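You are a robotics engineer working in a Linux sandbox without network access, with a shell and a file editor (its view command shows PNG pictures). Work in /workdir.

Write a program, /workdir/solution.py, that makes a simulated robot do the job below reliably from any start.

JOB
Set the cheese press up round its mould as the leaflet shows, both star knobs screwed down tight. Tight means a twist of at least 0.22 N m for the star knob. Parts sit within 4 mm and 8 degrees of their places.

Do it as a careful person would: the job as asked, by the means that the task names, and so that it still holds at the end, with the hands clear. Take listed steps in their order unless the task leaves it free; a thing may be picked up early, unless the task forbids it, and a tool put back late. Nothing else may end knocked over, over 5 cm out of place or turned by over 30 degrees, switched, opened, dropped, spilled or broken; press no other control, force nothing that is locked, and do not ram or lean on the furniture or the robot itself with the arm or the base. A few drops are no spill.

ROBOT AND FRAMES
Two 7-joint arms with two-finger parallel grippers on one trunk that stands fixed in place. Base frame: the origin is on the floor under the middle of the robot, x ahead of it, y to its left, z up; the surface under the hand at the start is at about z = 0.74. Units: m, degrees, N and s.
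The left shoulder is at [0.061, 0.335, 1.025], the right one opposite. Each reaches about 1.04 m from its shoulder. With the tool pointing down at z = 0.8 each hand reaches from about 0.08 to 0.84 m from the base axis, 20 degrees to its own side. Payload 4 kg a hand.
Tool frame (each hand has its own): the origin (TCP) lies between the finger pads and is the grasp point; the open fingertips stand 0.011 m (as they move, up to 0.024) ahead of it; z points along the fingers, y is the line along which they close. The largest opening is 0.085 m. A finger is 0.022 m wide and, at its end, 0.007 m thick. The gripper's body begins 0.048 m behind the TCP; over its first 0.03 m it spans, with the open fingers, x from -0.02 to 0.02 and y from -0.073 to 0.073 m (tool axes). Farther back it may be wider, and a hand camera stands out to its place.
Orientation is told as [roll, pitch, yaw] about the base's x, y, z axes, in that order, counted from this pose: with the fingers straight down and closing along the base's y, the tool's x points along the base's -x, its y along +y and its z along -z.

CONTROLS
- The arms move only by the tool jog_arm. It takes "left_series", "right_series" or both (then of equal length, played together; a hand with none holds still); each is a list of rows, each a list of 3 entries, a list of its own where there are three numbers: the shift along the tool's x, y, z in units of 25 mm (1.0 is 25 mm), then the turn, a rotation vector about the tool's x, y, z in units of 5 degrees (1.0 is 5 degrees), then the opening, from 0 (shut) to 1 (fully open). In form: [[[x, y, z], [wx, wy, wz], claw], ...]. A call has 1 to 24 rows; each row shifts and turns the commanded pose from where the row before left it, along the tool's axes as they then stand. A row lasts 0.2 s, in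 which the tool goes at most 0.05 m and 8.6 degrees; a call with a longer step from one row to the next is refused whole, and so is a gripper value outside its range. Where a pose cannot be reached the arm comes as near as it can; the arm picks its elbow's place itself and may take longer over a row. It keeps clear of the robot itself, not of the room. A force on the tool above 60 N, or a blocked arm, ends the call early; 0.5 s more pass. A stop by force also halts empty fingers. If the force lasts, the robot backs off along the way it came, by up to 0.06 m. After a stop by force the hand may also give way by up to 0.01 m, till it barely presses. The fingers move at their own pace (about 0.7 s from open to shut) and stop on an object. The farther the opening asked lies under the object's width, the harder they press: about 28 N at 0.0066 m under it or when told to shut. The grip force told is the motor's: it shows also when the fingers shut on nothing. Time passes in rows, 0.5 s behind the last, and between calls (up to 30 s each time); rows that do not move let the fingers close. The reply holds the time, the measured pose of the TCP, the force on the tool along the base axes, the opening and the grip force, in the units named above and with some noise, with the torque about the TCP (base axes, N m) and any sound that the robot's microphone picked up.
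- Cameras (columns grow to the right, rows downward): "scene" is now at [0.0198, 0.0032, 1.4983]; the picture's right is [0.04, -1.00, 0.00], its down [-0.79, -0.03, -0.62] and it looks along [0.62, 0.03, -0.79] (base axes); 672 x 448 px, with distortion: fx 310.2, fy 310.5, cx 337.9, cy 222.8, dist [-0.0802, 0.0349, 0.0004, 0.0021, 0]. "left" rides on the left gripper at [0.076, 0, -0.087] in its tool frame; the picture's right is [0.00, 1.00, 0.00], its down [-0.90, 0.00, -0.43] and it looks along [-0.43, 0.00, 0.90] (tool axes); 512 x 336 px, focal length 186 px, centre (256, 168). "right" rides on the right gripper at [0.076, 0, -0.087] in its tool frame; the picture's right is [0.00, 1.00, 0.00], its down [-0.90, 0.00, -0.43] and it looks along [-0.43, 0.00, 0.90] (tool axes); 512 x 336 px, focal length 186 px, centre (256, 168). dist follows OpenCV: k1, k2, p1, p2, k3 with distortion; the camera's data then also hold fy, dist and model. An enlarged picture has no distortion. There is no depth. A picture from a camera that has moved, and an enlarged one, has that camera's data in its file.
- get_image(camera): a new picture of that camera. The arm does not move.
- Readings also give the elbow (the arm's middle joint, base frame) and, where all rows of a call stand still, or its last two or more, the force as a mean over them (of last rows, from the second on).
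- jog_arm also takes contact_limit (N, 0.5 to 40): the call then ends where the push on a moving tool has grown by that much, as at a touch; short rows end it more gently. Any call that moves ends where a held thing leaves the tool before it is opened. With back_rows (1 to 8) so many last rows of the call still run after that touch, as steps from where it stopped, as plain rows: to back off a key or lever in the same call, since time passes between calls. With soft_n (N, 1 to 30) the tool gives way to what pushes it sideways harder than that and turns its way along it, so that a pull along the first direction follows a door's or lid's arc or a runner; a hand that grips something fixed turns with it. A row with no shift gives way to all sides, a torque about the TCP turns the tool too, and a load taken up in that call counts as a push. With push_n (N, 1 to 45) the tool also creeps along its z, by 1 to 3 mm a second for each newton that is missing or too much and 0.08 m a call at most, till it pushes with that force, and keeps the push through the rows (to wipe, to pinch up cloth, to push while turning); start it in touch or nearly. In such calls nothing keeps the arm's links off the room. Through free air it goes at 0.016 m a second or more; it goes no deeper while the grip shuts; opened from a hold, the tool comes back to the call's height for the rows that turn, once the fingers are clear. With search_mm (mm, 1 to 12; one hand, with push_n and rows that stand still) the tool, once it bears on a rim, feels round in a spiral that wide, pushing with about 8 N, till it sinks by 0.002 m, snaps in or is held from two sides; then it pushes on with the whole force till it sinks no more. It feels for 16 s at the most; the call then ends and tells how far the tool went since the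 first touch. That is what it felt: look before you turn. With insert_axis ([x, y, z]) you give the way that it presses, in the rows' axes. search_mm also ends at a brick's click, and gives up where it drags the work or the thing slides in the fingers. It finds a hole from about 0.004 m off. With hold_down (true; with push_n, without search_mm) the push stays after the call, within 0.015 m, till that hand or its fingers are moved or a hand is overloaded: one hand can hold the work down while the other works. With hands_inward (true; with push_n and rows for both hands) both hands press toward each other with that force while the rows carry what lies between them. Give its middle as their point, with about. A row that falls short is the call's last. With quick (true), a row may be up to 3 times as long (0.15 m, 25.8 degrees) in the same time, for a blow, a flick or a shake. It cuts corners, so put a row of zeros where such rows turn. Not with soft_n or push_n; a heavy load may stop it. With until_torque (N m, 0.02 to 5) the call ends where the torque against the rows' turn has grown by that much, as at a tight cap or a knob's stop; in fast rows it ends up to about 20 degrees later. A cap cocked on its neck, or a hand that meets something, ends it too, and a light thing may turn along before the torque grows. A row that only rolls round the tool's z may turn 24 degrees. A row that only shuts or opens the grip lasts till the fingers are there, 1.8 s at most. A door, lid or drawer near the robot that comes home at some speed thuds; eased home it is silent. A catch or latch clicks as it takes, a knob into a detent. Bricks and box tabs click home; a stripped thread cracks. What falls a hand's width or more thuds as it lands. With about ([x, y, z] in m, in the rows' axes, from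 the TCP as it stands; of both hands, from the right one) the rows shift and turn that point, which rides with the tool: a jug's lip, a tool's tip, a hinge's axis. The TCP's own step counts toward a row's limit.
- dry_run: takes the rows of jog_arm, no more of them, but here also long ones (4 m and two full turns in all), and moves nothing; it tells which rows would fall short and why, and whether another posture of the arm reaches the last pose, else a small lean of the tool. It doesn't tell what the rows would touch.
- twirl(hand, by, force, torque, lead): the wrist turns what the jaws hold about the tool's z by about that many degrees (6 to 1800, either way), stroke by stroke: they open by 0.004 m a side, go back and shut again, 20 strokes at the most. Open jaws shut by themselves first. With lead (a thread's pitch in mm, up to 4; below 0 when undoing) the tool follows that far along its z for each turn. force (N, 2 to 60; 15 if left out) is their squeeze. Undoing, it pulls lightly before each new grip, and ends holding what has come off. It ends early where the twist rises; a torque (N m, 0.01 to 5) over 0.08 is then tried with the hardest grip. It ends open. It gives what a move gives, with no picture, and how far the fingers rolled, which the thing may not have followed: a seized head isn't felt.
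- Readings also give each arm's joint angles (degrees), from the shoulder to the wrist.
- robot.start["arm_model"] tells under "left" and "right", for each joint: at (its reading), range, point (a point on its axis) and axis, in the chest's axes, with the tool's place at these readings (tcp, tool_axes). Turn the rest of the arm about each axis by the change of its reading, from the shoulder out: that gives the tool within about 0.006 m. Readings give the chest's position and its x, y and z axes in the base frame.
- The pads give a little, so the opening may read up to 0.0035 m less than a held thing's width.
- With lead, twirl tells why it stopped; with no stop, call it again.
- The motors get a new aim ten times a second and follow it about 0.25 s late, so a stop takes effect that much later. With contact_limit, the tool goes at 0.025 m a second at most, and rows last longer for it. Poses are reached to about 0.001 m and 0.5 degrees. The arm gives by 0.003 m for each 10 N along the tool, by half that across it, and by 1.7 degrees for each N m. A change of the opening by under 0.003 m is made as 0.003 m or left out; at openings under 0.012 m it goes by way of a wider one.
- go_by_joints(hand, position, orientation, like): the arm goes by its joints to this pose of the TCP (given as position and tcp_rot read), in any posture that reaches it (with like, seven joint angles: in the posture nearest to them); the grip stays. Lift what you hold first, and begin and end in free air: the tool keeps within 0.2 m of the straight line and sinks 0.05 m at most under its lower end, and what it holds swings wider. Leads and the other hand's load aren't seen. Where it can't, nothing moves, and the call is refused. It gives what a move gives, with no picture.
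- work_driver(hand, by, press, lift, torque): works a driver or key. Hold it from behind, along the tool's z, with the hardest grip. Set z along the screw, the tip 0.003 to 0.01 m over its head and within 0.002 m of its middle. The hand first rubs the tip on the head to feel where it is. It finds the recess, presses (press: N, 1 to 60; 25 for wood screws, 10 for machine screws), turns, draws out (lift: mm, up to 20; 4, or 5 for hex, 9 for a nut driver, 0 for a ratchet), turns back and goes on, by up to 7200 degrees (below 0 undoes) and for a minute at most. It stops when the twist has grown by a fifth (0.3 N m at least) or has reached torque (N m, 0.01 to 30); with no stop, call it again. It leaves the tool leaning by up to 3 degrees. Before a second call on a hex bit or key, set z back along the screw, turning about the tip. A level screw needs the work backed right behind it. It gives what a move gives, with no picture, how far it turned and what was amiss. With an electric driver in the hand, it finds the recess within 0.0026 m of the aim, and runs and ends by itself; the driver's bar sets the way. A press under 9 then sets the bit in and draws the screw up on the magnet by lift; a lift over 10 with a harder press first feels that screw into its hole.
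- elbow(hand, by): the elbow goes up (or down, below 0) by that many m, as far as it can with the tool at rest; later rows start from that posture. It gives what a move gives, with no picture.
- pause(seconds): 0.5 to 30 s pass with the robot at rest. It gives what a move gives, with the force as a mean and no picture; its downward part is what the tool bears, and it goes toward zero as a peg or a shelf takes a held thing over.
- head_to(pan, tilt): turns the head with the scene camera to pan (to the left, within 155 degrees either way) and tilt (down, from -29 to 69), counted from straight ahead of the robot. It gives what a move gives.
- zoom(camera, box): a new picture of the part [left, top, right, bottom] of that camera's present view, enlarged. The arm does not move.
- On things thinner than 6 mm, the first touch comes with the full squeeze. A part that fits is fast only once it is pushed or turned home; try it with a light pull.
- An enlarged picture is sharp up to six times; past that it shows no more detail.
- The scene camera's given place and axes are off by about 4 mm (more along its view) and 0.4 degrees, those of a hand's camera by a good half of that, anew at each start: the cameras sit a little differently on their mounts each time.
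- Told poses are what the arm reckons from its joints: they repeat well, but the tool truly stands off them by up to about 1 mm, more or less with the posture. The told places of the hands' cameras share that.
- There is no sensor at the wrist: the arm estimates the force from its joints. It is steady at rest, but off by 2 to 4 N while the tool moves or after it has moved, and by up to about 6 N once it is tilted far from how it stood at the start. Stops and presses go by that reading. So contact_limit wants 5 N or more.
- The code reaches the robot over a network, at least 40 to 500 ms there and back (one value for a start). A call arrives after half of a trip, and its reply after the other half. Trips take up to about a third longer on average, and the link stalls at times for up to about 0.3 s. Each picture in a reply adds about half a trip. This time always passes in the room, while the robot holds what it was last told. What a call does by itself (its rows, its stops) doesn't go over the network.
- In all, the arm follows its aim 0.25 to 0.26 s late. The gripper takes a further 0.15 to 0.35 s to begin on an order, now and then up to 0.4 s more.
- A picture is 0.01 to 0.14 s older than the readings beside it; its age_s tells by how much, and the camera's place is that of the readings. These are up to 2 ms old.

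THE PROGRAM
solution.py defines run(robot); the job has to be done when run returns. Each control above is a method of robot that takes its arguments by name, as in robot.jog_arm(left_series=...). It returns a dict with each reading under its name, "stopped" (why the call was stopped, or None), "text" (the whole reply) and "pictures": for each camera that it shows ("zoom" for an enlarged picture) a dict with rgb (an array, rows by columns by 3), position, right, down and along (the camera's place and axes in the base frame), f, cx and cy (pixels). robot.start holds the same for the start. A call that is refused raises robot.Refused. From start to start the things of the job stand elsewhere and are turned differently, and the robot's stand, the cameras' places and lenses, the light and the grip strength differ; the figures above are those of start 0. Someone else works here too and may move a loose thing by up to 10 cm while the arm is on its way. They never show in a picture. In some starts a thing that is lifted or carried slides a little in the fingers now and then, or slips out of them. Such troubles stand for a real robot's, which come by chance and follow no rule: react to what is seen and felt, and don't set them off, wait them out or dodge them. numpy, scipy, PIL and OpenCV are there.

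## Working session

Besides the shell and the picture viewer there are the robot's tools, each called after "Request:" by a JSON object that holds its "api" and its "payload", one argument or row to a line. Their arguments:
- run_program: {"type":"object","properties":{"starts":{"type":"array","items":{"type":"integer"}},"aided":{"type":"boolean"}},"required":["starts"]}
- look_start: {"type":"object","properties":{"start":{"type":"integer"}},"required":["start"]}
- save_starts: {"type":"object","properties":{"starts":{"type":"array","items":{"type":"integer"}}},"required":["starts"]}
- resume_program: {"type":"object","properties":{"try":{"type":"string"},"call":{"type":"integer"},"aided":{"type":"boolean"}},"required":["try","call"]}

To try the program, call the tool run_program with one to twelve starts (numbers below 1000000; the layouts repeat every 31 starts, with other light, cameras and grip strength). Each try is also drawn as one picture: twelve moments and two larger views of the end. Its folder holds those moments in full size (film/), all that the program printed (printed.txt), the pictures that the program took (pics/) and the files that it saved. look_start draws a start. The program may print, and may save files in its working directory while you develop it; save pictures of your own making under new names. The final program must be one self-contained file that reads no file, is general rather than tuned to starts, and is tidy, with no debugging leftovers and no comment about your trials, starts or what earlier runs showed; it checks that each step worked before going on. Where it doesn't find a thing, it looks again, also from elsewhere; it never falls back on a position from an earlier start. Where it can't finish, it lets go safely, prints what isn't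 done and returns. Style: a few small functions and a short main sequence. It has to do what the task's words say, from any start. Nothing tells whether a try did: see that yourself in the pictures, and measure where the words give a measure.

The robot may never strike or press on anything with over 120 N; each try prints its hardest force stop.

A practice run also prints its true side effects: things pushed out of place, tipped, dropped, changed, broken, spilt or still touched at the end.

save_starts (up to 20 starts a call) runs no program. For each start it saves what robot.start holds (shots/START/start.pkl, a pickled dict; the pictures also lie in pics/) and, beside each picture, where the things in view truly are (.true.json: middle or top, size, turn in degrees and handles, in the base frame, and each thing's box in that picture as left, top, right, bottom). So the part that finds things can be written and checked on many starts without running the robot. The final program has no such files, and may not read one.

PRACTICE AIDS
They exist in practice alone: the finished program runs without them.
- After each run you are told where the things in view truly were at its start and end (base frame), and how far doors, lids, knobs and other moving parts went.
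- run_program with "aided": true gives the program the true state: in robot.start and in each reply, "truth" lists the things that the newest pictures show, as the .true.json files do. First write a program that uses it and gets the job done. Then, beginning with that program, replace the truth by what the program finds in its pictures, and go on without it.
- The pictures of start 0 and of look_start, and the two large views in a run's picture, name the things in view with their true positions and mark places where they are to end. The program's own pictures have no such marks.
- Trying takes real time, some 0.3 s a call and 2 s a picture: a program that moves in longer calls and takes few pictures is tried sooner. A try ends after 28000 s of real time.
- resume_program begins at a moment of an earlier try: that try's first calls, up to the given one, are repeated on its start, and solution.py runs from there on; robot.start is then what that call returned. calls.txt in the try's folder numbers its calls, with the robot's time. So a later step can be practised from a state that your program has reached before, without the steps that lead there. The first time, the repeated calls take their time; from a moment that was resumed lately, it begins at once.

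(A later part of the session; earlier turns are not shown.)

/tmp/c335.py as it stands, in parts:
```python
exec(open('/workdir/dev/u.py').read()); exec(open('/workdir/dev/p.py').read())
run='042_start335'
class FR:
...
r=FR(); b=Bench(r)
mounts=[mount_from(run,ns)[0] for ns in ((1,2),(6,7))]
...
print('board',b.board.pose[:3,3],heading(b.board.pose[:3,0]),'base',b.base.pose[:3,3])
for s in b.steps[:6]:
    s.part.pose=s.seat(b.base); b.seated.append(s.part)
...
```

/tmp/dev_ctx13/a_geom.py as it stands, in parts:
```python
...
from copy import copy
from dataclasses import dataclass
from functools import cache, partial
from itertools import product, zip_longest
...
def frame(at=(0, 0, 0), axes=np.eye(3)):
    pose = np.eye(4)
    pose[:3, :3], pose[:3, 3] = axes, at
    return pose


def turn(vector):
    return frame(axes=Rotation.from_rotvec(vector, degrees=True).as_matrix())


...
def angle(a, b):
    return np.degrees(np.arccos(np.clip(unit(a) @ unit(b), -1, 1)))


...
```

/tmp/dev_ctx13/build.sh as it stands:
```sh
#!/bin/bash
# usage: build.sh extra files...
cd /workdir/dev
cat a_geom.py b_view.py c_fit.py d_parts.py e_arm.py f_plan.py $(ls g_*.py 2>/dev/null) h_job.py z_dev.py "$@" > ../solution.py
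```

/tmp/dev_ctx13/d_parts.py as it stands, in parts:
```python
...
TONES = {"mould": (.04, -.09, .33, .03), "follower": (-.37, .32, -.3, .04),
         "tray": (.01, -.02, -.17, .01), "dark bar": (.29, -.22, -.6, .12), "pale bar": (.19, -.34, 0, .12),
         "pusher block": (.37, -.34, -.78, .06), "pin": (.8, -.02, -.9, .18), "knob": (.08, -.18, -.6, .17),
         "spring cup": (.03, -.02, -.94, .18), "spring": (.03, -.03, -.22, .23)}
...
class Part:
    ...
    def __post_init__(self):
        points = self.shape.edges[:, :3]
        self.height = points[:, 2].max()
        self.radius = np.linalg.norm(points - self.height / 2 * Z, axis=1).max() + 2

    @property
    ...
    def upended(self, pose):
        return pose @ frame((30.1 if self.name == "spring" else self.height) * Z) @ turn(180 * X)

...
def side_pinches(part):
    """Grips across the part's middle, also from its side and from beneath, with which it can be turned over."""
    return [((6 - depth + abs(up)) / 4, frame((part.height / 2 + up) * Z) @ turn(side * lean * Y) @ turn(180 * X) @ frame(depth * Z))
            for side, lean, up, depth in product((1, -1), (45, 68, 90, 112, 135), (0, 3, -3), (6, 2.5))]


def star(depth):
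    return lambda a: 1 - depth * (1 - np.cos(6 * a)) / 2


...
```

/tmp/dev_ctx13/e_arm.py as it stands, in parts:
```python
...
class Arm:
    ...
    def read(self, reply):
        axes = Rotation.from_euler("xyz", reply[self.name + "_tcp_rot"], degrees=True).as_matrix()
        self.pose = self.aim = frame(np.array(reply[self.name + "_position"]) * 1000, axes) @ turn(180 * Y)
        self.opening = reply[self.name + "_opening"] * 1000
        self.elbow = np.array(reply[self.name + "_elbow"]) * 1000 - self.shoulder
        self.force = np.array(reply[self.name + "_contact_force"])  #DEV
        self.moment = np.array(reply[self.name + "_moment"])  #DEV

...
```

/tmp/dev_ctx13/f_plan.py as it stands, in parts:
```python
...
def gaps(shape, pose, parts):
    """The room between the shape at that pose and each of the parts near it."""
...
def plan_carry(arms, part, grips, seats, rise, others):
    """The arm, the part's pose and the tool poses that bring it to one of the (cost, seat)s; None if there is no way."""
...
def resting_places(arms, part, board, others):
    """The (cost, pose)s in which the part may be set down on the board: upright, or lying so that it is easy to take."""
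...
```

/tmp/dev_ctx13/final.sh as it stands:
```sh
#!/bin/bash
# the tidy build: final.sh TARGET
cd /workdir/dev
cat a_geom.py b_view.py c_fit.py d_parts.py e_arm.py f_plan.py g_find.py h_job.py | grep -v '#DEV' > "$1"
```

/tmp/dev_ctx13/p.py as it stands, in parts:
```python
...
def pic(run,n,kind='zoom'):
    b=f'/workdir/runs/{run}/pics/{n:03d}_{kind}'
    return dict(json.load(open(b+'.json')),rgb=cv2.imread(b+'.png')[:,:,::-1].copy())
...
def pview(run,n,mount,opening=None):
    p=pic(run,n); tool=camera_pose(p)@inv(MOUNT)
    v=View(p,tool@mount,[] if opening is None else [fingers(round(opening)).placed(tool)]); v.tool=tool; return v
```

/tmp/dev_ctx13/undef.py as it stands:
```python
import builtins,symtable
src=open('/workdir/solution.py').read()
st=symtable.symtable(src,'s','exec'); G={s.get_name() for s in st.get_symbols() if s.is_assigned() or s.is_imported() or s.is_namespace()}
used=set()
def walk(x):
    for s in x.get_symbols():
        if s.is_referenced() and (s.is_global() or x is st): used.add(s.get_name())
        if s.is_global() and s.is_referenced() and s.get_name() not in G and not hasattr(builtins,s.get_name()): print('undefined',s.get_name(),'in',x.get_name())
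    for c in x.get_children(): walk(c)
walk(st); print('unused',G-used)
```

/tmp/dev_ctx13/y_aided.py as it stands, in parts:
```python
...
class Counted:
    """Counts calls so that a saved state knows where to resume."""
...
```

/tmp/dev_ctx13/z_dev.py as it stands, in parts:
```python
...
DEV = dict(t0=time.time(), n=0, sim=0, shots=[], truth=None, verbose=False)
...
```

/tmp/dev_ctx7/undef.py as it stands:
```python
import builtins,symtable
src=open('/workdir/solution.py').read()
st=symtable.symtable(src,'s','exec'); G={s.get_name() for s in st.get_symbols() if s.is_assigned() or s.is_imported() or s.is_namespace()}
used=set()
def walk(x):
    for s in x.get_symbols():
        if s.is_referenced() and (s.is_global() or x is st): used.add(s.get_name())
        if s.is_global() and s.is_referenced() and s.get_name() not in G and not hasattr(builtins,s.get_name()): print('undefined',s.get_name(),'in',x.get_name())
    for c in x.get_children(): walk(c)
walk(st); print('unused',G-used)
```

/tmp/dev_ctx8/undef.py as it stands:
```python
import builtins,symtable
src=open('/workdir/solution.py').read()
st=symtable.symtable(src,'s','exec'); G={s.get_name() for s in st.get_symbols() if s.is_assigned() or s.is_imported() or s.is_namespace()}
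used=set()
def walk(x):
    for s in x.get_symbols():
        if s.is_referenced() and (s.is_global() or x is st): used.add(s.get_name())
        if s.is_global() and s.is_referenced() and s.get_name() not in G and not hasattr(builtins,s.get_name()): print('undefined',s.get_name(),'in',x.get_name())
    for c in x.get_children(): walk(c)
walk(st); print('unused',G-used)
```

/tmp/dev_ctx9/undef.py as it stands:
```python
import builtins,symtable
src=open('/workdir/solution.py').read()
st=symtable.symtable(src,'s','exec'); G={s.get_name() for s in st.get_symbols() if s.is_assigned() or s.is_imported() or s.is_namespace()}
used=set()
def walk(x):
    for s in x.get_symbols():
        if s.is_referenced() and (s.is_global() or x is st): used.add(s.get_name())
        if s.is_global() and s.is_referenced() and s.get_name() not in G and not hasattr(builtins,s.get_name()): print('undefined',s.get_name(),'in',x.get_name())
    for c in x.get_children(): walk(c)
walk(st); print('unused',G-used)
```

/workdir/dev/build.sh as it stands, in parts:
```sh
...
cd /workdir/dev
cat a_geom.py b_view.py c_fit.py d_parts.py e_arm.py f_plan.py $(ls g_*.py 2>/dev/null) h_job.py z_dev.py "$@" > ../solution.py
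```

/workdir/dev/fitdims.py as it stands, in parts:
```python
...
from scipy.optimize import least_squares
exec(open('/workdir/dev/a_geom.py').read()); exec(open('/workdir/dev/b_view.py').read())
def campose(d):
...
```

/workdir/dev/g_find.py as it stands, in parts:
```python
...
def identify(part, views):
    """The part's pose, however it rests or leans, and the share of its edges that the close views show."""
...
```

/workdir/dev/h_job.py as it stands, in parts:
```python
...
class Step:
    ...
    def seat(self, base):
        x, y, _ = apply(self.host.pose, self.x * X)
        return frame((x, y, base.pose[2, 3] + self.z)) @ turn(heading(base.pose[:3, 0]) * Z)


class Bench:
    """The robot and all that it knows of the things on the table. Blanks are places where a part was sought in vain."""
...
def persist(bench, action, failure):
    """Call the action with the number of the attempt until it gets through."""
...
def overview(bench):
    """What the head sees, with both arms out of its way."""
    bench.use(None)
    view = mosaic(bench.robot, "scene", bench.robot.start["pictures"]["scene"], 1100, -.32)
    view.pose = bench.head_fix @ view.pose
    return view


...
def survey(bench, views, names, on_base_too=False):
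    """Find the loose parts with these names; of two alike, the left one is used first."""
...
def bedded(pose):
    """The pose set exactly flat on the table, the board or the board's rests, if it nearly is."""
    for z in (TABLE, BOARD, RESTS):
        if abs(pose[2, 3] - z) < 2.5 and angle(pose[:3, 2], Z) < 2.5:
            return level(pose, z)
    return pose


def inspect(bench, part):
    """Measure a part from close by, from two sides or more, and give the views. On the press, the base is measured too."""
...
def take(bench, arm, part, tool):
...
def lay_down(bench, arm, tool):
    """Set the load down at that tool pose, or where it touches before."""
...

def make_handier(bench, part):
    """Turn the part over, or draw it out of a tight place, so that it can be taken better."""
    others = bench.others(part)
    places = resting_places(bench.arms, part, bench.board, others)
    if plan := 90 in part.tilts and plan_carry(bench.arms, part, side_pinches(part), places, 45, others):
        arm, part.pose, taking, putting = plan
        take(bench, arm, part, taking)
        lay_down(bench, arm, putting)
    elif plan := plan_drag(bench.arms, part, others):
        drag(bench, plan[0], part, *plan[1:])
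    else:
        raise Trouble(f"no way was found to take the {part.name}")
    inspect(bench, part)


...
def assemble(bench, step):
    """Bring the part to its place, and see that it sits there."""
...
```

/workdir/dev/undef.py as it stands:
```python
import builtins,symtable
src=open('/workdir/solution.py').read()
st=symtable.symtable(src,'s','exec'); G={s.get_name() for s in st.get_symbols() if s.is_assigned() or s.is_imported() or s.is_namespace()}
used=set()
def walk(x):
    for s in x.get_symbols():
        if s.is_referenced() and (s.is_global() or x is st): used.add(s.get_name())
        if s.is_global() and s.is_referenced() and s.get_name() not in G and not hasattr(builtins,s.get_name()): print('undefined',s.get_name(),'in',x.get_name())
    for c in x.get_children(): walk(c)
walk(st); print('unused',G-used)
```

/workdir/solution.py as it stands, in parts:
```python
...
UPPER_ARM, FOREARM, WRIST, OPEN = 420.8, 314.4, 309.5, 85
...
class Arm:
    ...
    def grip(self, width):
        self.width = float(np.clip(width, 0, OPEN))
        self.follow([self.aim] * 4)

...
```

View /tmp/m.png

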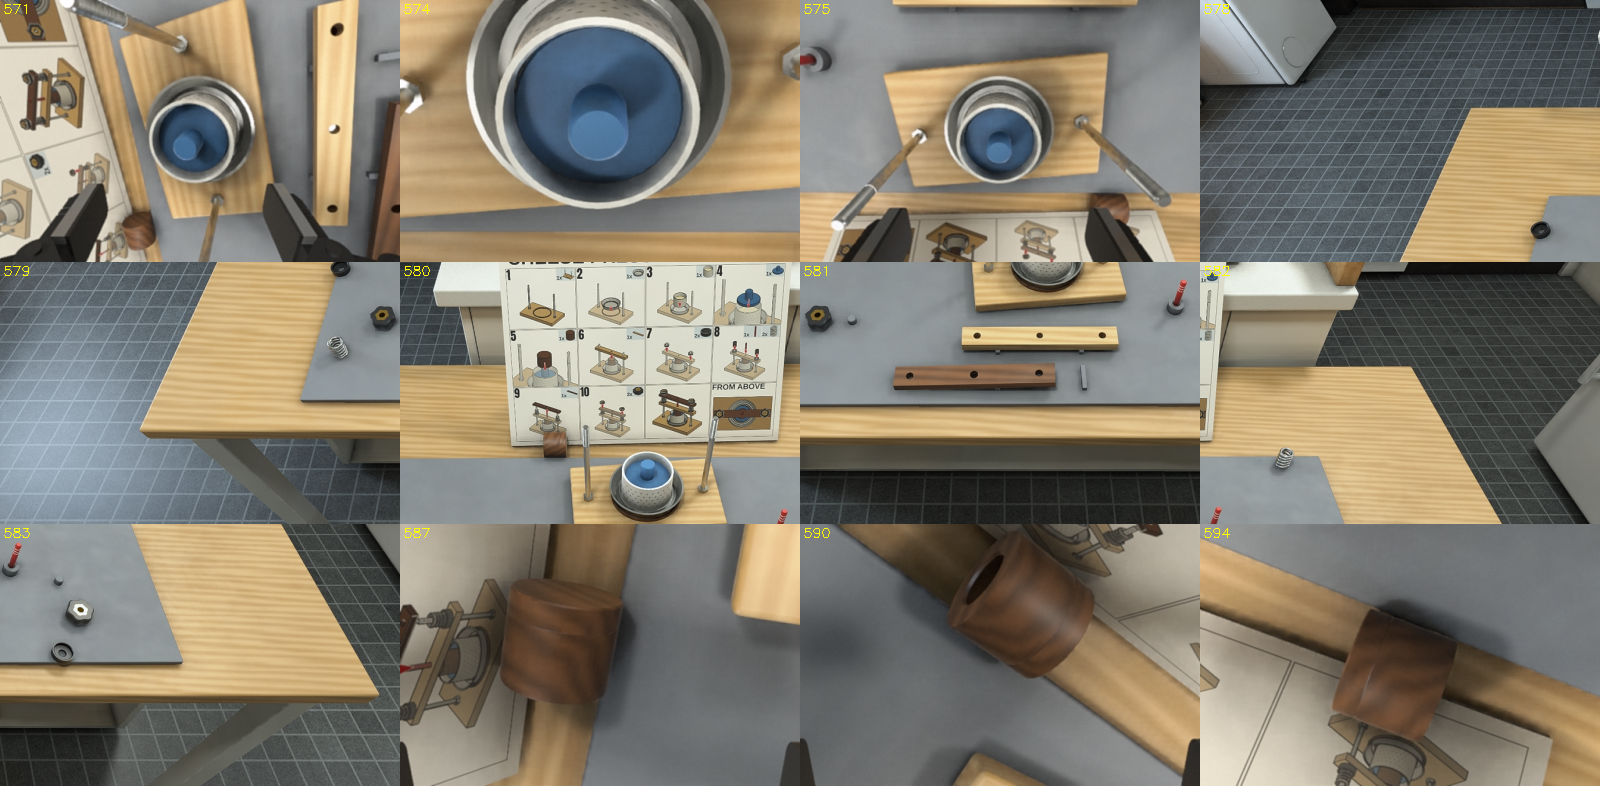

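```bash
cd /workdir/dev; cp -r /workdir/dev /tmp/dev_final3; python3 - <<'E'
s=open('a_geom.py').read()
s=s.replace("from dataclasses import dataclass\n","from dataclasses import dataclass, replace\n"); open('a_geom.py','w').write(s)
s=open('d_parts.py').read()
a="def star(depth):"
b='''def end_pinches(part):
    """Grips on the two ends of a lying part, for where there is no room beside it."""
    return [((3 - depth + abs(shift)) / 4, frame(part.height / 2 * Z) @ turn(side * 90 * X) @ frame((shift, 0, depth)))
            for side, shift, depth in product((1, -1), (0, 6, -6), (3, -part.width / 8))]


def star(depth):'''
s=s.replace(a,b); open('d_parts.py','w').write(s)
s=open('h_job.py').read()
a=s[s.index("def make_handier"):s.index("    elif plan := plan_drag")]
b='''def set_aside(bench, part, plan):
    """Bring the part to a resting place; gives its pose there."""
    arm, part.pose, taking, putting = plan
    take(bench, arm, part, taking)
    lay_down(bench, arm, putting)
    return part.pose


def make_handier(bench, part):
    """Turn the part over, or lift or draw it out of a tight place, so that it can be taken better."""
    others, endwise = bench.others(part), replace(part, width=part.height + 2.4 * (part.name == "spring"))
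    places = resting_places(bench.arms, part, bench.board, others)
    if plan := 90 in part.tilts and plan_carry(bench.arms, part, side_pinches(part), places, 45, others):
        set_aside(bench, part, plan)
    elif plan := 90 in part.tilts and plan_carry(bench.arms, endwise, end_pinches(part), places, 45, others):
        part.pose = None
        part.pose = set_aside(bench, endwise, plan)
'''
s=s.replace(a,b); open('h_job.py','w').write(s)
E
cat > /tmp/c342.py <<'E'
src=open('/tmp/c335.py').read().split("for s in b.steps[:6]")[0].replace('042_start335','043_start342').replace('(23,28)','(22,25)').replace('run,23','run,22').replace("side=0 if pic(run,22)['position'][1]>-.01 else 1","side=1")
exec(src)
print('leaflet',b.leaflet.pose[:3,3],[ (s.part.name,round(s.part.height,1)) for s in b.steps])
for s in b.steps[:3]:
    s.part.pose=s.seat(b.base); b.seated.append(s.part)
r.q=list(range(578,584)); survey(b,[overview(b)],TONES)
part=b.steps[3].part
views=[pview(run,n,mounts[0],60) for n in (587,590,594)]
pose,score=identify(part,views); part.pose=bedded(pose); print(part.middle,angle(pose[:3,2],Z),score)
pickle.dump([t.pose for t in b.things],open('/tmp/c342.pkl','wb'))
others=b.others(part); t=time.time()
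places=resting_places(b.arms,part,b.board,others)
plan=plan_carry(b.arms,replace(part,width=part.height),end_pinches(part),places,45,others); print(time.time()-t)
if plan: print(plan[2].round(2),plan[3].round(2))
print(gaps(part.shape,part.pose,[b.board]),gaps(part.shape,part.pose,[b.leaflet]))
E
time OMP_NUM_THREADS=1 python3 /tmp/c342.py; cat y_aided.py | sed -n 1,70p
```

```text
seen [544.86 -52.22 737.33]
  survey base [(1.14, [605.0, -65.0, 833.0], 0)]
sighted [605.26 -65.44 750.  ] [0.5349, -0.0188, 1.0738]
  base 0.54 [-5.88 10.16 -0.01  0.    0.    0.32] 24
board [538.98 -42.06 740.  ] 89.87845893637287 base [599.38 -55.28 750.  ]
leaflet [728.98 -62.46 740.  ] [('tray', np.float64(20.0)), ('mould', np.float64(50.0)), ('follower', np.float64(32.0)), ('pusher block', np.float64(34.0)), ('pale bar', np.float64(14.0)), ('spring cup', np.float64(10.0)), ('spring cup', np.float64(10.0)), ('spring', np.float64(27.7)), ('spring', np.float64(27.7)), ('pin', np.float64(64.0)), ('dark bar', np.float64(12.0)), ('knob', np.float64(19.0)), ('knob', np.float64(19.0))]
  survey dark bar [(1.21, [421.0, 43.0, 763.0], 4)]
  survey pale bar [(1.33, [478.0, -42.0, 764.0], 1)]
  survey pusher block [(0.53, [690.0, 78.0, 771.0], 89)]
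  survey pin [(0.81, [541.0, -236.0, 782.0], 2)]
  survey knob [(0.98, [514.0, 257.0, 760.0], 1)]
  survey knob [(0.84, [457.0, -310.0, 759.0], 1)]
  survey spring cup [(1.08, [607.0, 339.0, 762.0], 93)]
  survey spring cup [(0.88, [399.0, -276.0, 755.0], 6)]
  survey spring [(0.99, [673.0, -371.0, 762.0], 0)]
  survey spring [(0.89, [463.0, 312.0, 761.0], 2)]
  ends [(91, 0.48, 132), (89, 0.41, 89)]
[706.61  80.38 761.89] 90.61110003710057 0.4839153062644223
plan pusher block 11.40 (left 15.01 0.00 -178.97 0.00)
1.6695950031280518
[[ -0.97  -0.02   0.26 701.34]
 [ -0.02   1.     0.02  80.07]
 [ -0.26   0.01  -0.97 781.57]
 [  0.     0.     0.     1.  ]] [[  1.    -0.     0.   619.53]
 [ -0.    -1.     0.   217.77]
 [  0.    -0.    -1.   790.38]
 [  0.     0.     0.     1.  ]]
[99.    0.89] [99. -2.]


NAMES = {"base": "cheese press base", "tray": "whey tray", "mould": "filled cheese mould", "follower": "blue follower disc", "pusher block": "pusher block",
         "pale bar": "pale pressure bar", "pin": "red gauge pin", "spring cup": "spring cup", "spring": "steel spring", "dark bar": "dark top bar",
         "knob": "star knob", "board": "grey parts board", "leaflet": "cheese press leaflet"}


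def truth_survey(bench, truth):
    truth = sorted(truth, key=lambda t: -t["centre"][1])
    for part in bench.things:
        t = next((t for t in truth if t["name"] == NAMES[part.name]), None)
        if t is None and part.name == "leaflet":
            part.pose = bench.board.pose @ frame((0, -185, 0)) @ turn(20 * X); continue
        truth.remove(t)
        yaw = t["yaw"] + 180 if part.spin == 180 or part.name == "leaflet" else t["yaw"]
        c = np.array(t["centre"]) * 1000
        part.pose = frame((c[0], c[1], c[2] - t["size"][2] * 500)) @ turn(yaw * Z)
        if part.name == "leaflet":
            part.pose = part.pose @ frame((0, 96, 0)) @ turn(20 * X)


def state(bench):
    return dict(poses=[None if t.pose is None else t.pose.tolist() for t in bench.things], seated=[bench.things.index(p) for p in bench.seated],
                arms=[dict(mount=a.mount.tolist(), width=a.width, off=a.lens_offset.tolist(), lens={k: float(a.lens[k]) for k in ("f", "cx", "cy")},
                           load=a.load and bench.things.index(a.load), hold=None if a.hold is None else a.hold.tolist()) for a in sorted(bench.arms, key=lambda a: a.name)],
                zs=[float(s.z) for s in bench.steps], working=bench.working and bench.working.name, sim=DEV["sim"], head_fix=bench.head_fix.tolist(),
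                scene={k: float(bench.robot.start["pictures"]["scene"][k]) for k in ("f", "cx", "cy")})


class Counted:
    """Counts calls so that a saved state knows where to resume."""
    def __init__(self, robot, first=0):
        self.robot, self.start, self.Refused, self.n, self.last_move = robot, robot.start, robot.Refused, first, first
    def __getattr__(self, name):
        def call(**k):
            self.n += 1
            if name not in ("zoom", "get_image", "dry_run"): self.last_move = self.n
            return getattr(self.robot, name)(**k)
        return call


def save_state(bench, tag):
    open("states.txt", "a").write(repr(dict(state(bench), tag=tag, call=bench.robot.last_move)) + "\n")


def resumed(robot, st):
    robot = Counted(robot, st.get("call", 0))
    pics = {n: dict(a["lens"], rgb=np.zeros((336, 512, 3), np.uint8), right=X, down=Y, along=Z, position=Z) for n, a in zip(("left", "right"), st["arms"])}
    pics["scene"] = dict(st.get("scene") or {}, rgb=np.zeros((448, 672, 3), np.uint8))
    robot.start = dict(robot.start, pictures=pics)
    bench = Bench(robot)
    for t, p in zip(bench.things, st["poses"]): t.pose = None if p is None else np.array(p)
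    bench.seated = [bench.things[i] for i in st["seated"]]
    for arm, a in zip(bench.arms, st["arms"]):
        arm.mount, arm.width, arm.lens_offset = np.array(a["mount"]), a["width"], np.array(a["off"])
        arm.load = a["load"] and bench.things[a["load"]]; arm.hold = None if a["hold"] is None else np.array(a["hold"])
    bench.working = next((a for a in bench.arms if a.name == st["working"]), None)
    bench.head_fix = np.array(st["head_fix"])
    for s, z in zip(bench.steps, st.get("zs", [])): s.z = z
    return bench


def aided_bench(robot):
    robot = Counted(robot)
    bench = Bench(robot)
    for arm in bench.arms: unfold(arm, 0)
    T = robot.get_image(camera="scene")["truth"]
    T = list(T) + [t for t in robot.start["truth"] if not any(u["name"] == t["name"] and np.allclose(u["centre"], t["centre"], atol=.005) for u in T)]
    truth_survey(bench, T)
    return bench
real	1m3.295s
user	1m3.067s
sys	0m0.492s
```

```bash
cd /workdir/dev; python3 - <<'E'
s=open('d_parts.py').read()
s=s.replace("""        self.height = points[:, 2].max()
""","""        self.height = points[:, 2].max()
        self.length = self.height + points[:, 2].min()
""")
s=s.replace('frame((30.1 if self.name == "spring" else self.height) * Z)','frame(self.length * Z)')
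s=s.replace("frame(part.height / 2 * Z) @ turn(side * 90 * X)","frame(part.length / 2 * Z) @ turn(side * 90 * X)")
open('d_parts.py','w').write(s)
s=open('h_job.py').read()
s=s.replace('width=part.height + 2.4 * (part.name == "spring"))','width=part.length)')
open('h_job.py','w').write(s)
E
cat > x13.py <<'E'


# ---- practice only: grips by the ends
_side_pinches = side_pinches


def side_pinches(part):
    if part.name == "spring" and not DEV.get("forced"):
        DEV["forced"] = True
        return []
    return _side_pinches(part)


def run(robot):
    resumed_ = robot.start["time_s"] > 1
    if resumed_:
        replies = {c: robot.get_image(camera=c) for c in ("scene", "left", "right")}
        start = dict(robot.pause(seconds=.5), pictures={c: r["pictures"][c] for c, r in replies.items()})
    robot = Counted(robot)
    if resumed_:
        robot.start = start
    bench = Bench(robot)
    for arm in bench.arms:
        arm.grip(OPEN)
        persist(bench, partial(unfold, arm), "arm")
    persist(bench, partial(find_all, bench), "the press was not found")
    if resumed_:
        for step in bench.steps[:3]:
            step.part.pose = step.seat(bench.base)
            bench.seated.append(step.part)
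        survey(bench, [overview(bench)], TONES)
        assemble(bench, bench.steps[3])
    else:
        part = bench.steps[8].part
        inspect(bench, part)
        for _ in range(3):
            if 30 < angle(part.pose[:3, 2], Z) < 150:
                make_handier(bench, part)
                print("tilt", angle(part.pose[:3, 2], Z), part.middle)
    persist(bench, partial(withdraw, bench), "the hands are not clear")
E
./build.sh y_aided.py x13.py; cd /workdir; python3 dev/undef.py | cut -c1-300; sed -n 95,135p runs/043_start342/calls.txt | tr '\n' ';' | cut -c1-1500
```

```text
unused {'run', 'aided_bench', 'resumed', 'dev_truth'}
95 299.6 s zoom;96 302.0 s jog_arm;97 307.2 s jog_arm;98 309.2 s jog_arm;99 311.9 s jog_arm;100 313.6 s jog_arm;101 313.9 s zoom;102 314.5 s zoom;103 318.4 s jog_arm;104 318.8 s zoom;105 319.3 s zoom;106 331.2 s jog_arm;107 333.5 s jog_arm;108 340.1 s jog_arm;109 342.4 s jog_arm;110 342.8 s zoom;111 349.3 s jog_arm;112 350.5 s jog_arm;113 350.8 s zoom;114 364.8 s jog_arm;115 365.1 s zoom;116 368.2 s jog_arm;117 370.8 s jog_arm;118 372.4 s jog_arm;119 377.2 s jog_arm;120 378.8 s jog_arm;121 382.4 s jog_arm;122 382.8 s zoom;123 388.8 s jog_arm;124 389.2 s zoom;125 399.4 s jog_arm;126 401.6 s jog_arm;127 403.6 s jog_arm;128 404.0 s zoom;129 404.6 s zoom;130 405.0 s zoom;131 405.5 s zoom;132 406.0 s zoom;133 406.5 s zoom;134 442.3 s jog_arm;135 444.6 s jog_arm;
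```

Request:
{"api": "resume_program", "payload": {
  "try": "043_start342",
  "call": 127
}}

```text
start 342: the program ran to its end; ended at 718 s after 94 calls; force stops 0; side effects: none; picture: runs/044_start342/film.png
truly, at the start (base frame, m): cheese press base middle [0.599, -0.056, 0.834], turned 95.0 degrees; whey tray middle [0.615, 0.142, 0.76], turned -90.0 degrees; filled cheese mould middle [0.626, -0.228, 0.775], turned -90.0 degrees; blue follower disc middle [0.601, -0.441, 0.764], turned 100.0 degrees; pusher block middle [0.715, 0.217, 0.757], turned 54.0 degrees; pale pressure bar middle [0.478, -0.043, 0.765], turned -90.0 degrees; red gauge pin middle [0.536, -0.233, 0.782], turned -90.0 degrees; spring cup middle [0.611, 0.341, 0.755], turned -80.0 degrees; steel spring middle [0.462, 0.308, 0.765], turned -4.0 degrees; spring cup middle [0.402, -0.278, 0.755], turned 40.0 degrees; steel spring middle [0.672, -0.369, 0.765], turned 129.0 degrees; dark top bar middle [0.422, 0.041, 0.762], turned -91.0 degrees; star knob middle [0.514, 0.256, 0.759], turned 116.0 degrees; star knob middle [0.459, -0.311, 0.759], turned -176.0 degrees; grey parts board middle [0.54, -0.043, 0.752], turned -90.0 degrees; cheese press leaflet middle [0.821, -0.058, 0.873], turned -88.0 degrees
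truly, at the end (base frame, m): cheese press base middle [0.599, -0.056, 0.834], turned 95.0 degrees; whey tray middle [0.599, -0.056, 0.781], turned -112.0 degrees; filled cheese mould middle [0.599, -0.056, 0.8], turned -45.0 degrees; blue follower disc middle [0.6, -0.056, 0.821], turned -157.0 degrees; pusher block middle [0.6, -0.056, 0.83], turned -130.0 degrees; pale pressure bar middle [0.478, -0.043, 0.765], turned -90.0 degrees; red gauge pin middle [0.536, -0.233, 0.782], turned -90.0 degrees; spring cup middle [0.611, 0.341, 0.755], turned -80.0 degrees; steel spring middle [0.462, 0.308, 0.765], turned -4.0 degrees; spring cup middle [0.402, -0.278, 0.755], turned 40.0 degrees; steel spring middle [0.672, -0.369, 0.765], turned 129.0 degrees; dark top bar middle [0.422, 0.041, 0.762], turned -91.0 degrees; star knob middle [0.514, 0.256, 0.759], turned 116.0 degrees; star knob middle [0.459, -0.311, 0.759], turned -176.0 degrees
```

Request:
{"api": "run_program", "payload": {
  "starts": [375,388]
}}

```text
start 375: the program ran to its end; ended at 274 s after 71 calls; force stops 0; side effects: none; picture: runs/045_start375/film.png
truly, at the start (base frame, m): cheese press base middle [0.567, 0.049, 0.834], turned -89.0 degrees; whey tray middle [0.404, 0.287, 0.76], turned -91.0 degrees; filled cheese mould middle [0.722, -0.245, 0.765], turned -127.0 degrees; blue follower disc middle [0.58, -0.232, 0.766], turned -13.0 degrees; pusher block middle [0.64, 0.431, 0.767], turned -59.0 degrees; pale pressure bar middle [0.465, 0.047, 0.765], turned -89.0 degrees; red gauge pin middle [0.524, -0.142, 0.782], turned -89.0 degrees; spring cup middle [0.429, 0.42, 0.755], turned -97.0 degrees; steel spring middle [0.475, 0.396, 0.765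], turned 5.0 degrees; spring cup middle [0.464, -0.16, 0.755], turned 15.0 degrees; steel spring middle [0.584, -0.373, 0.751], turned -175.0 degrees; dark top bar middle [0.382, -0.049, 0.756], turned -85.0 degrees; star knob middle [0.569, 0.424, 0.759], turned -59.0 degrees; star knob middle [0.519, -0.333, 0.759], turned 55.0 degrees; grey parts board middle [0.527, 0.048, 0.752], turned -89.0 degrees
truly, at the end (base frame, m): cheese press base middle [0.567, 0.049, 0.834], turned -89.0 degrees; whey tray middle [0.404, 0.287, 0.76], turned -91.0 degrees; filled cheese mould middle [0.722, -0.245, 0.765], turned -127.0 degrees; blue follower disc middle [0.58, -0.232, 0.766], turned -13.0 degrees; pusher block middle [0.64, 0.431, 0.767], turned -59.0 degrees; pale pressure bar middle [0.465, 0.047, 0.765], turned -89.0 degrees; red gauge pin middle [0.524, -0.142, 0.782], turned -89.0 degrees; spring cup middle [0.429, 0.42, 0.755], turned -97.0 degrees; steel spring middle [0.475, 0.396, 0.765], turned 5.0 degrees; spring cup middle [0.464, -0.16, 0.755], turned 15.0 degrees; steel spring middle [0.429, -0.271, 0.765], turned -50.0 degrees; dark top bar middle [0.382, -0.049, 0.756], turned -85.0 degrees; star knob middle [0.569, 0.424, 0.759], turned -59.0 degrees; star knob middle [0.5, -0.261, 0.759], turned 53.0 degrees
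tilt 89.8949553131878 [ 434.52 -275.51  762.46]
tilt 0.0 [ 428.45 -270.35  763.84]

start 388: the program ran to its end; ended at 308 s after 80 calls; force stops 0; side effects: none; picture: runs/045_start388/film.png
truly, at the start (base frame, m): cheese press base middle [0.58, -0.059, 0.834], turned -91.0 degrees; whey tray middle [0.586, 0.315, 0.76], turned -127.0 degrees; filled cheese mould middle [0.626, -0.273, 0.775], turned -82.0 degrees; blue follower disc middle [0.658, -0.376, 0.766], turned -127.0 degrees; pusher block middle [0.717, 0.209, 0.757], turned 177.0 degrees; pale pressure bar middle [0.478, -0.056, 0.765], turned -91.0 degrees; red gauge pin middle [0.531, -0.247, 0.782], turned -91.0 degrees; spring cup middle [0.435, 0.333, 0.755], turned -139.0 degrees; steel spring middle [0.466, 0.282, 0.765], turned -50.0 degrees; spring cup middle [0.599, -0.196, 0.755], turned -82.0 degrees; steel spring middle [0.581, -0.48, 0.751], turned -178.0 degrees; dark top bar middle [0.369, -0.021, 0.746], turned -94.0 degrees; star knob middle [0.385, 0.16, 0.751], turned 138.0 degrees; star knob middle [0.528, -0.392, 0.759], turned -168.0 degrees; grey parts board middle [0.54, -0.058, 0.752], turned -91.0 degrees
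truly, at the end (base frame, m): cheese press base middle [0.58, -0.059, 0.834], turned -91.0 degrees; whey tray middle [0.586, 0.315, 0.76], turned -127.0 degrees; filled cheese mould middle [0.626, -0.273, 0.775], turned -82.0 degrees; blue follower disc middle [0.658, -0.376, 0.766], turned -127.0 degrees; pusher block middle [0.717, 0.209, 0.757], turned 177.0 degrees; pale pressure bar middle [0.478, -0.056, 0.765], turned -91.0 degrees; red gauge pin middle [0.531, -0.247, 0.782], turned -91.0 degrees; spring cup middle [0.435, 0.333, 0.755], turned -139.0 degrees; steel spring middle [0.466, 0.282, 0.765], turned -50.0 degrees; spring cup middle [0.599, -0.196, 0.755], turned -82.0 degrees; steel spring middle [0.566, 0.163, 0.765], turned -119.0 degrees; dark top bar middle [0.369, -0.021, 0.746], turned -94.0 degrees; star knob middle [0.385, 0.16, 0.751], turned 138.0 degrees; star knob middle [0.528, -0.392, 0.759], turned -168.0 degrees
tilt 90.08805292542544 [ 464.25 -299.79  761.81]
tilt 0.0 [565.72 164.07 763.84]
```

```bash
cd /workdir; for d in runs/044_start342 runs/045_start375 runs/045_start388; do echo == $d; grep -E "plan|grip|laid|STOP|TROUBLE|TIGHT|OFF|placed|survey knob" $d/log.txt | cut -c1-170; done; cd dev; ./final.sh /workdir/solution.py; cd ..; python3 dev/undef.py; python3 -m py_compile solution.py; diff solution.py dev/sol_final3.txt; cp solution.py dev/sol_final4.txt
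```

```text
== runs/044_start342
[454 r372 c49]   survey knob [(1.0, [514.0, 258.0, 759.0], 1)]
[454 r377 c54]   survey knob [(0.83, [456.0, -310.0, 759.0], 1)]
[492 r430 c84]   survey knob [(1.0, [514.0, 258.0, 760.0], 1)]
[492 r435 c90]   survey knob [(0.83, [456.0, -310.0, 759.0], 1)]
[564 r499 c117] plan pusher block inf None
[564 r503 c121] plan pusher block inf None
[564 r504 c122] plan pusher block 11.39 (left 15.01 0.00 -179.13 -0.00)
[587 r519 c122] grip pusher block 34.00 [0.8 0.  0.4] [ 0.39  1.24  0.53  0.42 -0.31 -0.26]
[604 r542 c123] laid [ 0.06 -0.02  0.72  0.1   0.1  -0.3 ] [ 0.8  0.3 -0.9]
[630 r579 c142] plan pusher block 8.58 (left 44.96 45.00 89.45 5.12)
[651 r592 c142] grip pusher block 40.00 [3.  0.7 1.5] [-0.25 -0.15  0.51 -0.34 -0.07 -0.08]
[694 r650 c158] placed pusher block [0.16 0.37 0.99] 0.37
== runs/045_start375
[52 r91 c58]   survey knob [(0.96, [568.0, 424.0, 760.0], 1)]
[52 r97 c64]   survey knob [(0.82, [518.0, -334.0, 760.0], 1)]
[119 r176 c105] plan spring inf None
[119 r177 c105] plan spring 10.14 (right 1.16 15.00 4.91 -0.00)
[148 r195 c106] grip spring 30.10 [-1.5  1.3  1.9] [-0.41 -1.03  0.05 -0.14  0.14 -0.21]
[158 r212 c106] laid [ 0.75 -0.12  1.78 -0.1   0.2  -0.17] [-0.8  0.4  5.5]
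[187 r276 c151] plan spring 8.13 (right 46.24 45.00 -84.95 -60.00)
[228 r303 c151] grip spring 21.80 [ 0.5  0.8 -0.3] [ 0.01 -0.24 -0.02 -0.01  0.32 -0.33]
[240 r318 c151] laid [-0.08  0.47  1.07  0.04 -0.06 -0.07] [-0.3 -0.9  4.1]
== runs/045_start388
[49 r86 c56]   survey knob [(0.85, [381.0, 159.0, 753.0], 4)]
[49 r92 c61]   survey knob [(0.8, [527.0, -394.0, 759.0], 2)]
[106 r166 c103] plan spring inf None
[106 r167 c104] plan spring 10.36 (right 5.69 15.00 1.30 60.00)
[134 r185 c105] grip spring 30.00 [-0.3 -2.   0.1] [ 0.23 -0.33 -0.47  0.19  0.09 -0.11]
[144 r201 c105] laid [ 0.21 -0.1   0.48  0.01  0.22 -0.25] [ 0.1 -0.3  0.6]
[202 r309 c175] plan spring 9.21 (right 44.96 45.00 -31.09 15.00)
[245 r334 c176] grip spring 21.10 [ 2.1  0.6 -2.7] [-0.04 -0.5   0.49  0.29  0.33  0.12]
[262 r353 c176] laid [ 0.22 -0.66 -0.13 -0.15 -0.25 -0.01] [ 2.  -2.1  0.2]
unused {'run'}
8c8
< from dataclasses import dataclass, replace
---
> from dataclasses import dataclass
388d387
<         self.length = self.height + points[:, 2].min()
399c398
<         return pose @ frame(self.length * Z) @ turn(180 * X)
---
>         return pose @ frame((30.1 if self.name == "spring" else self.height) * Z) @ turn(180 * X)
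422,427d420
< def end_pinches(part):
<     """Grips on the two ends of a lying part, for where there is no room beside it."""
<     return [((3 - depth + abs(shift)) / 4, frame(part.length / 2 * Z) @ turn(side * 90 * X) @ frame((shift, 0, depth)))
<             for side, shift, depth in product((1, -1), (0, 6, -6), (3, -part.width / 8))]
< 
< 
1467,1474d1459
< def set_aside(bench, part, plan):
<     """Bring the part to a resting place; gives its pose there."""
<     arm, part.pose, taking, putting = plan
<     take(bench, arm, part, taking)
<     lay_down(bench, arm, putting)
<     return part.pose
< 
< 
1476,1477c1461,1462
<     """Turn the part over, or lift or draw it out of a tight place, so that it can be taken better."""
<     others, endwise = bench.others(part), replace(part, width=part.length)
---
>     """Turn the part over, or draw it out of a tight place, so that it can be taken better."""
>     others = bench.others(part)
1480,1483c1465,1467
<         set_aside(bench, part, plan)
<     elif plan := 90 in part.tilts and plan_carry(bench.arms, endwise, end_pinches(part), places, 45, others):
<         part.pose = None
<         part.pose = set_aside(bench, endwise, plan)
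---
>         arm, part.pose, taking, putting = plan
>         take(bench, arm, part, taking)
>         lay_down(bench, arm, putting)
```

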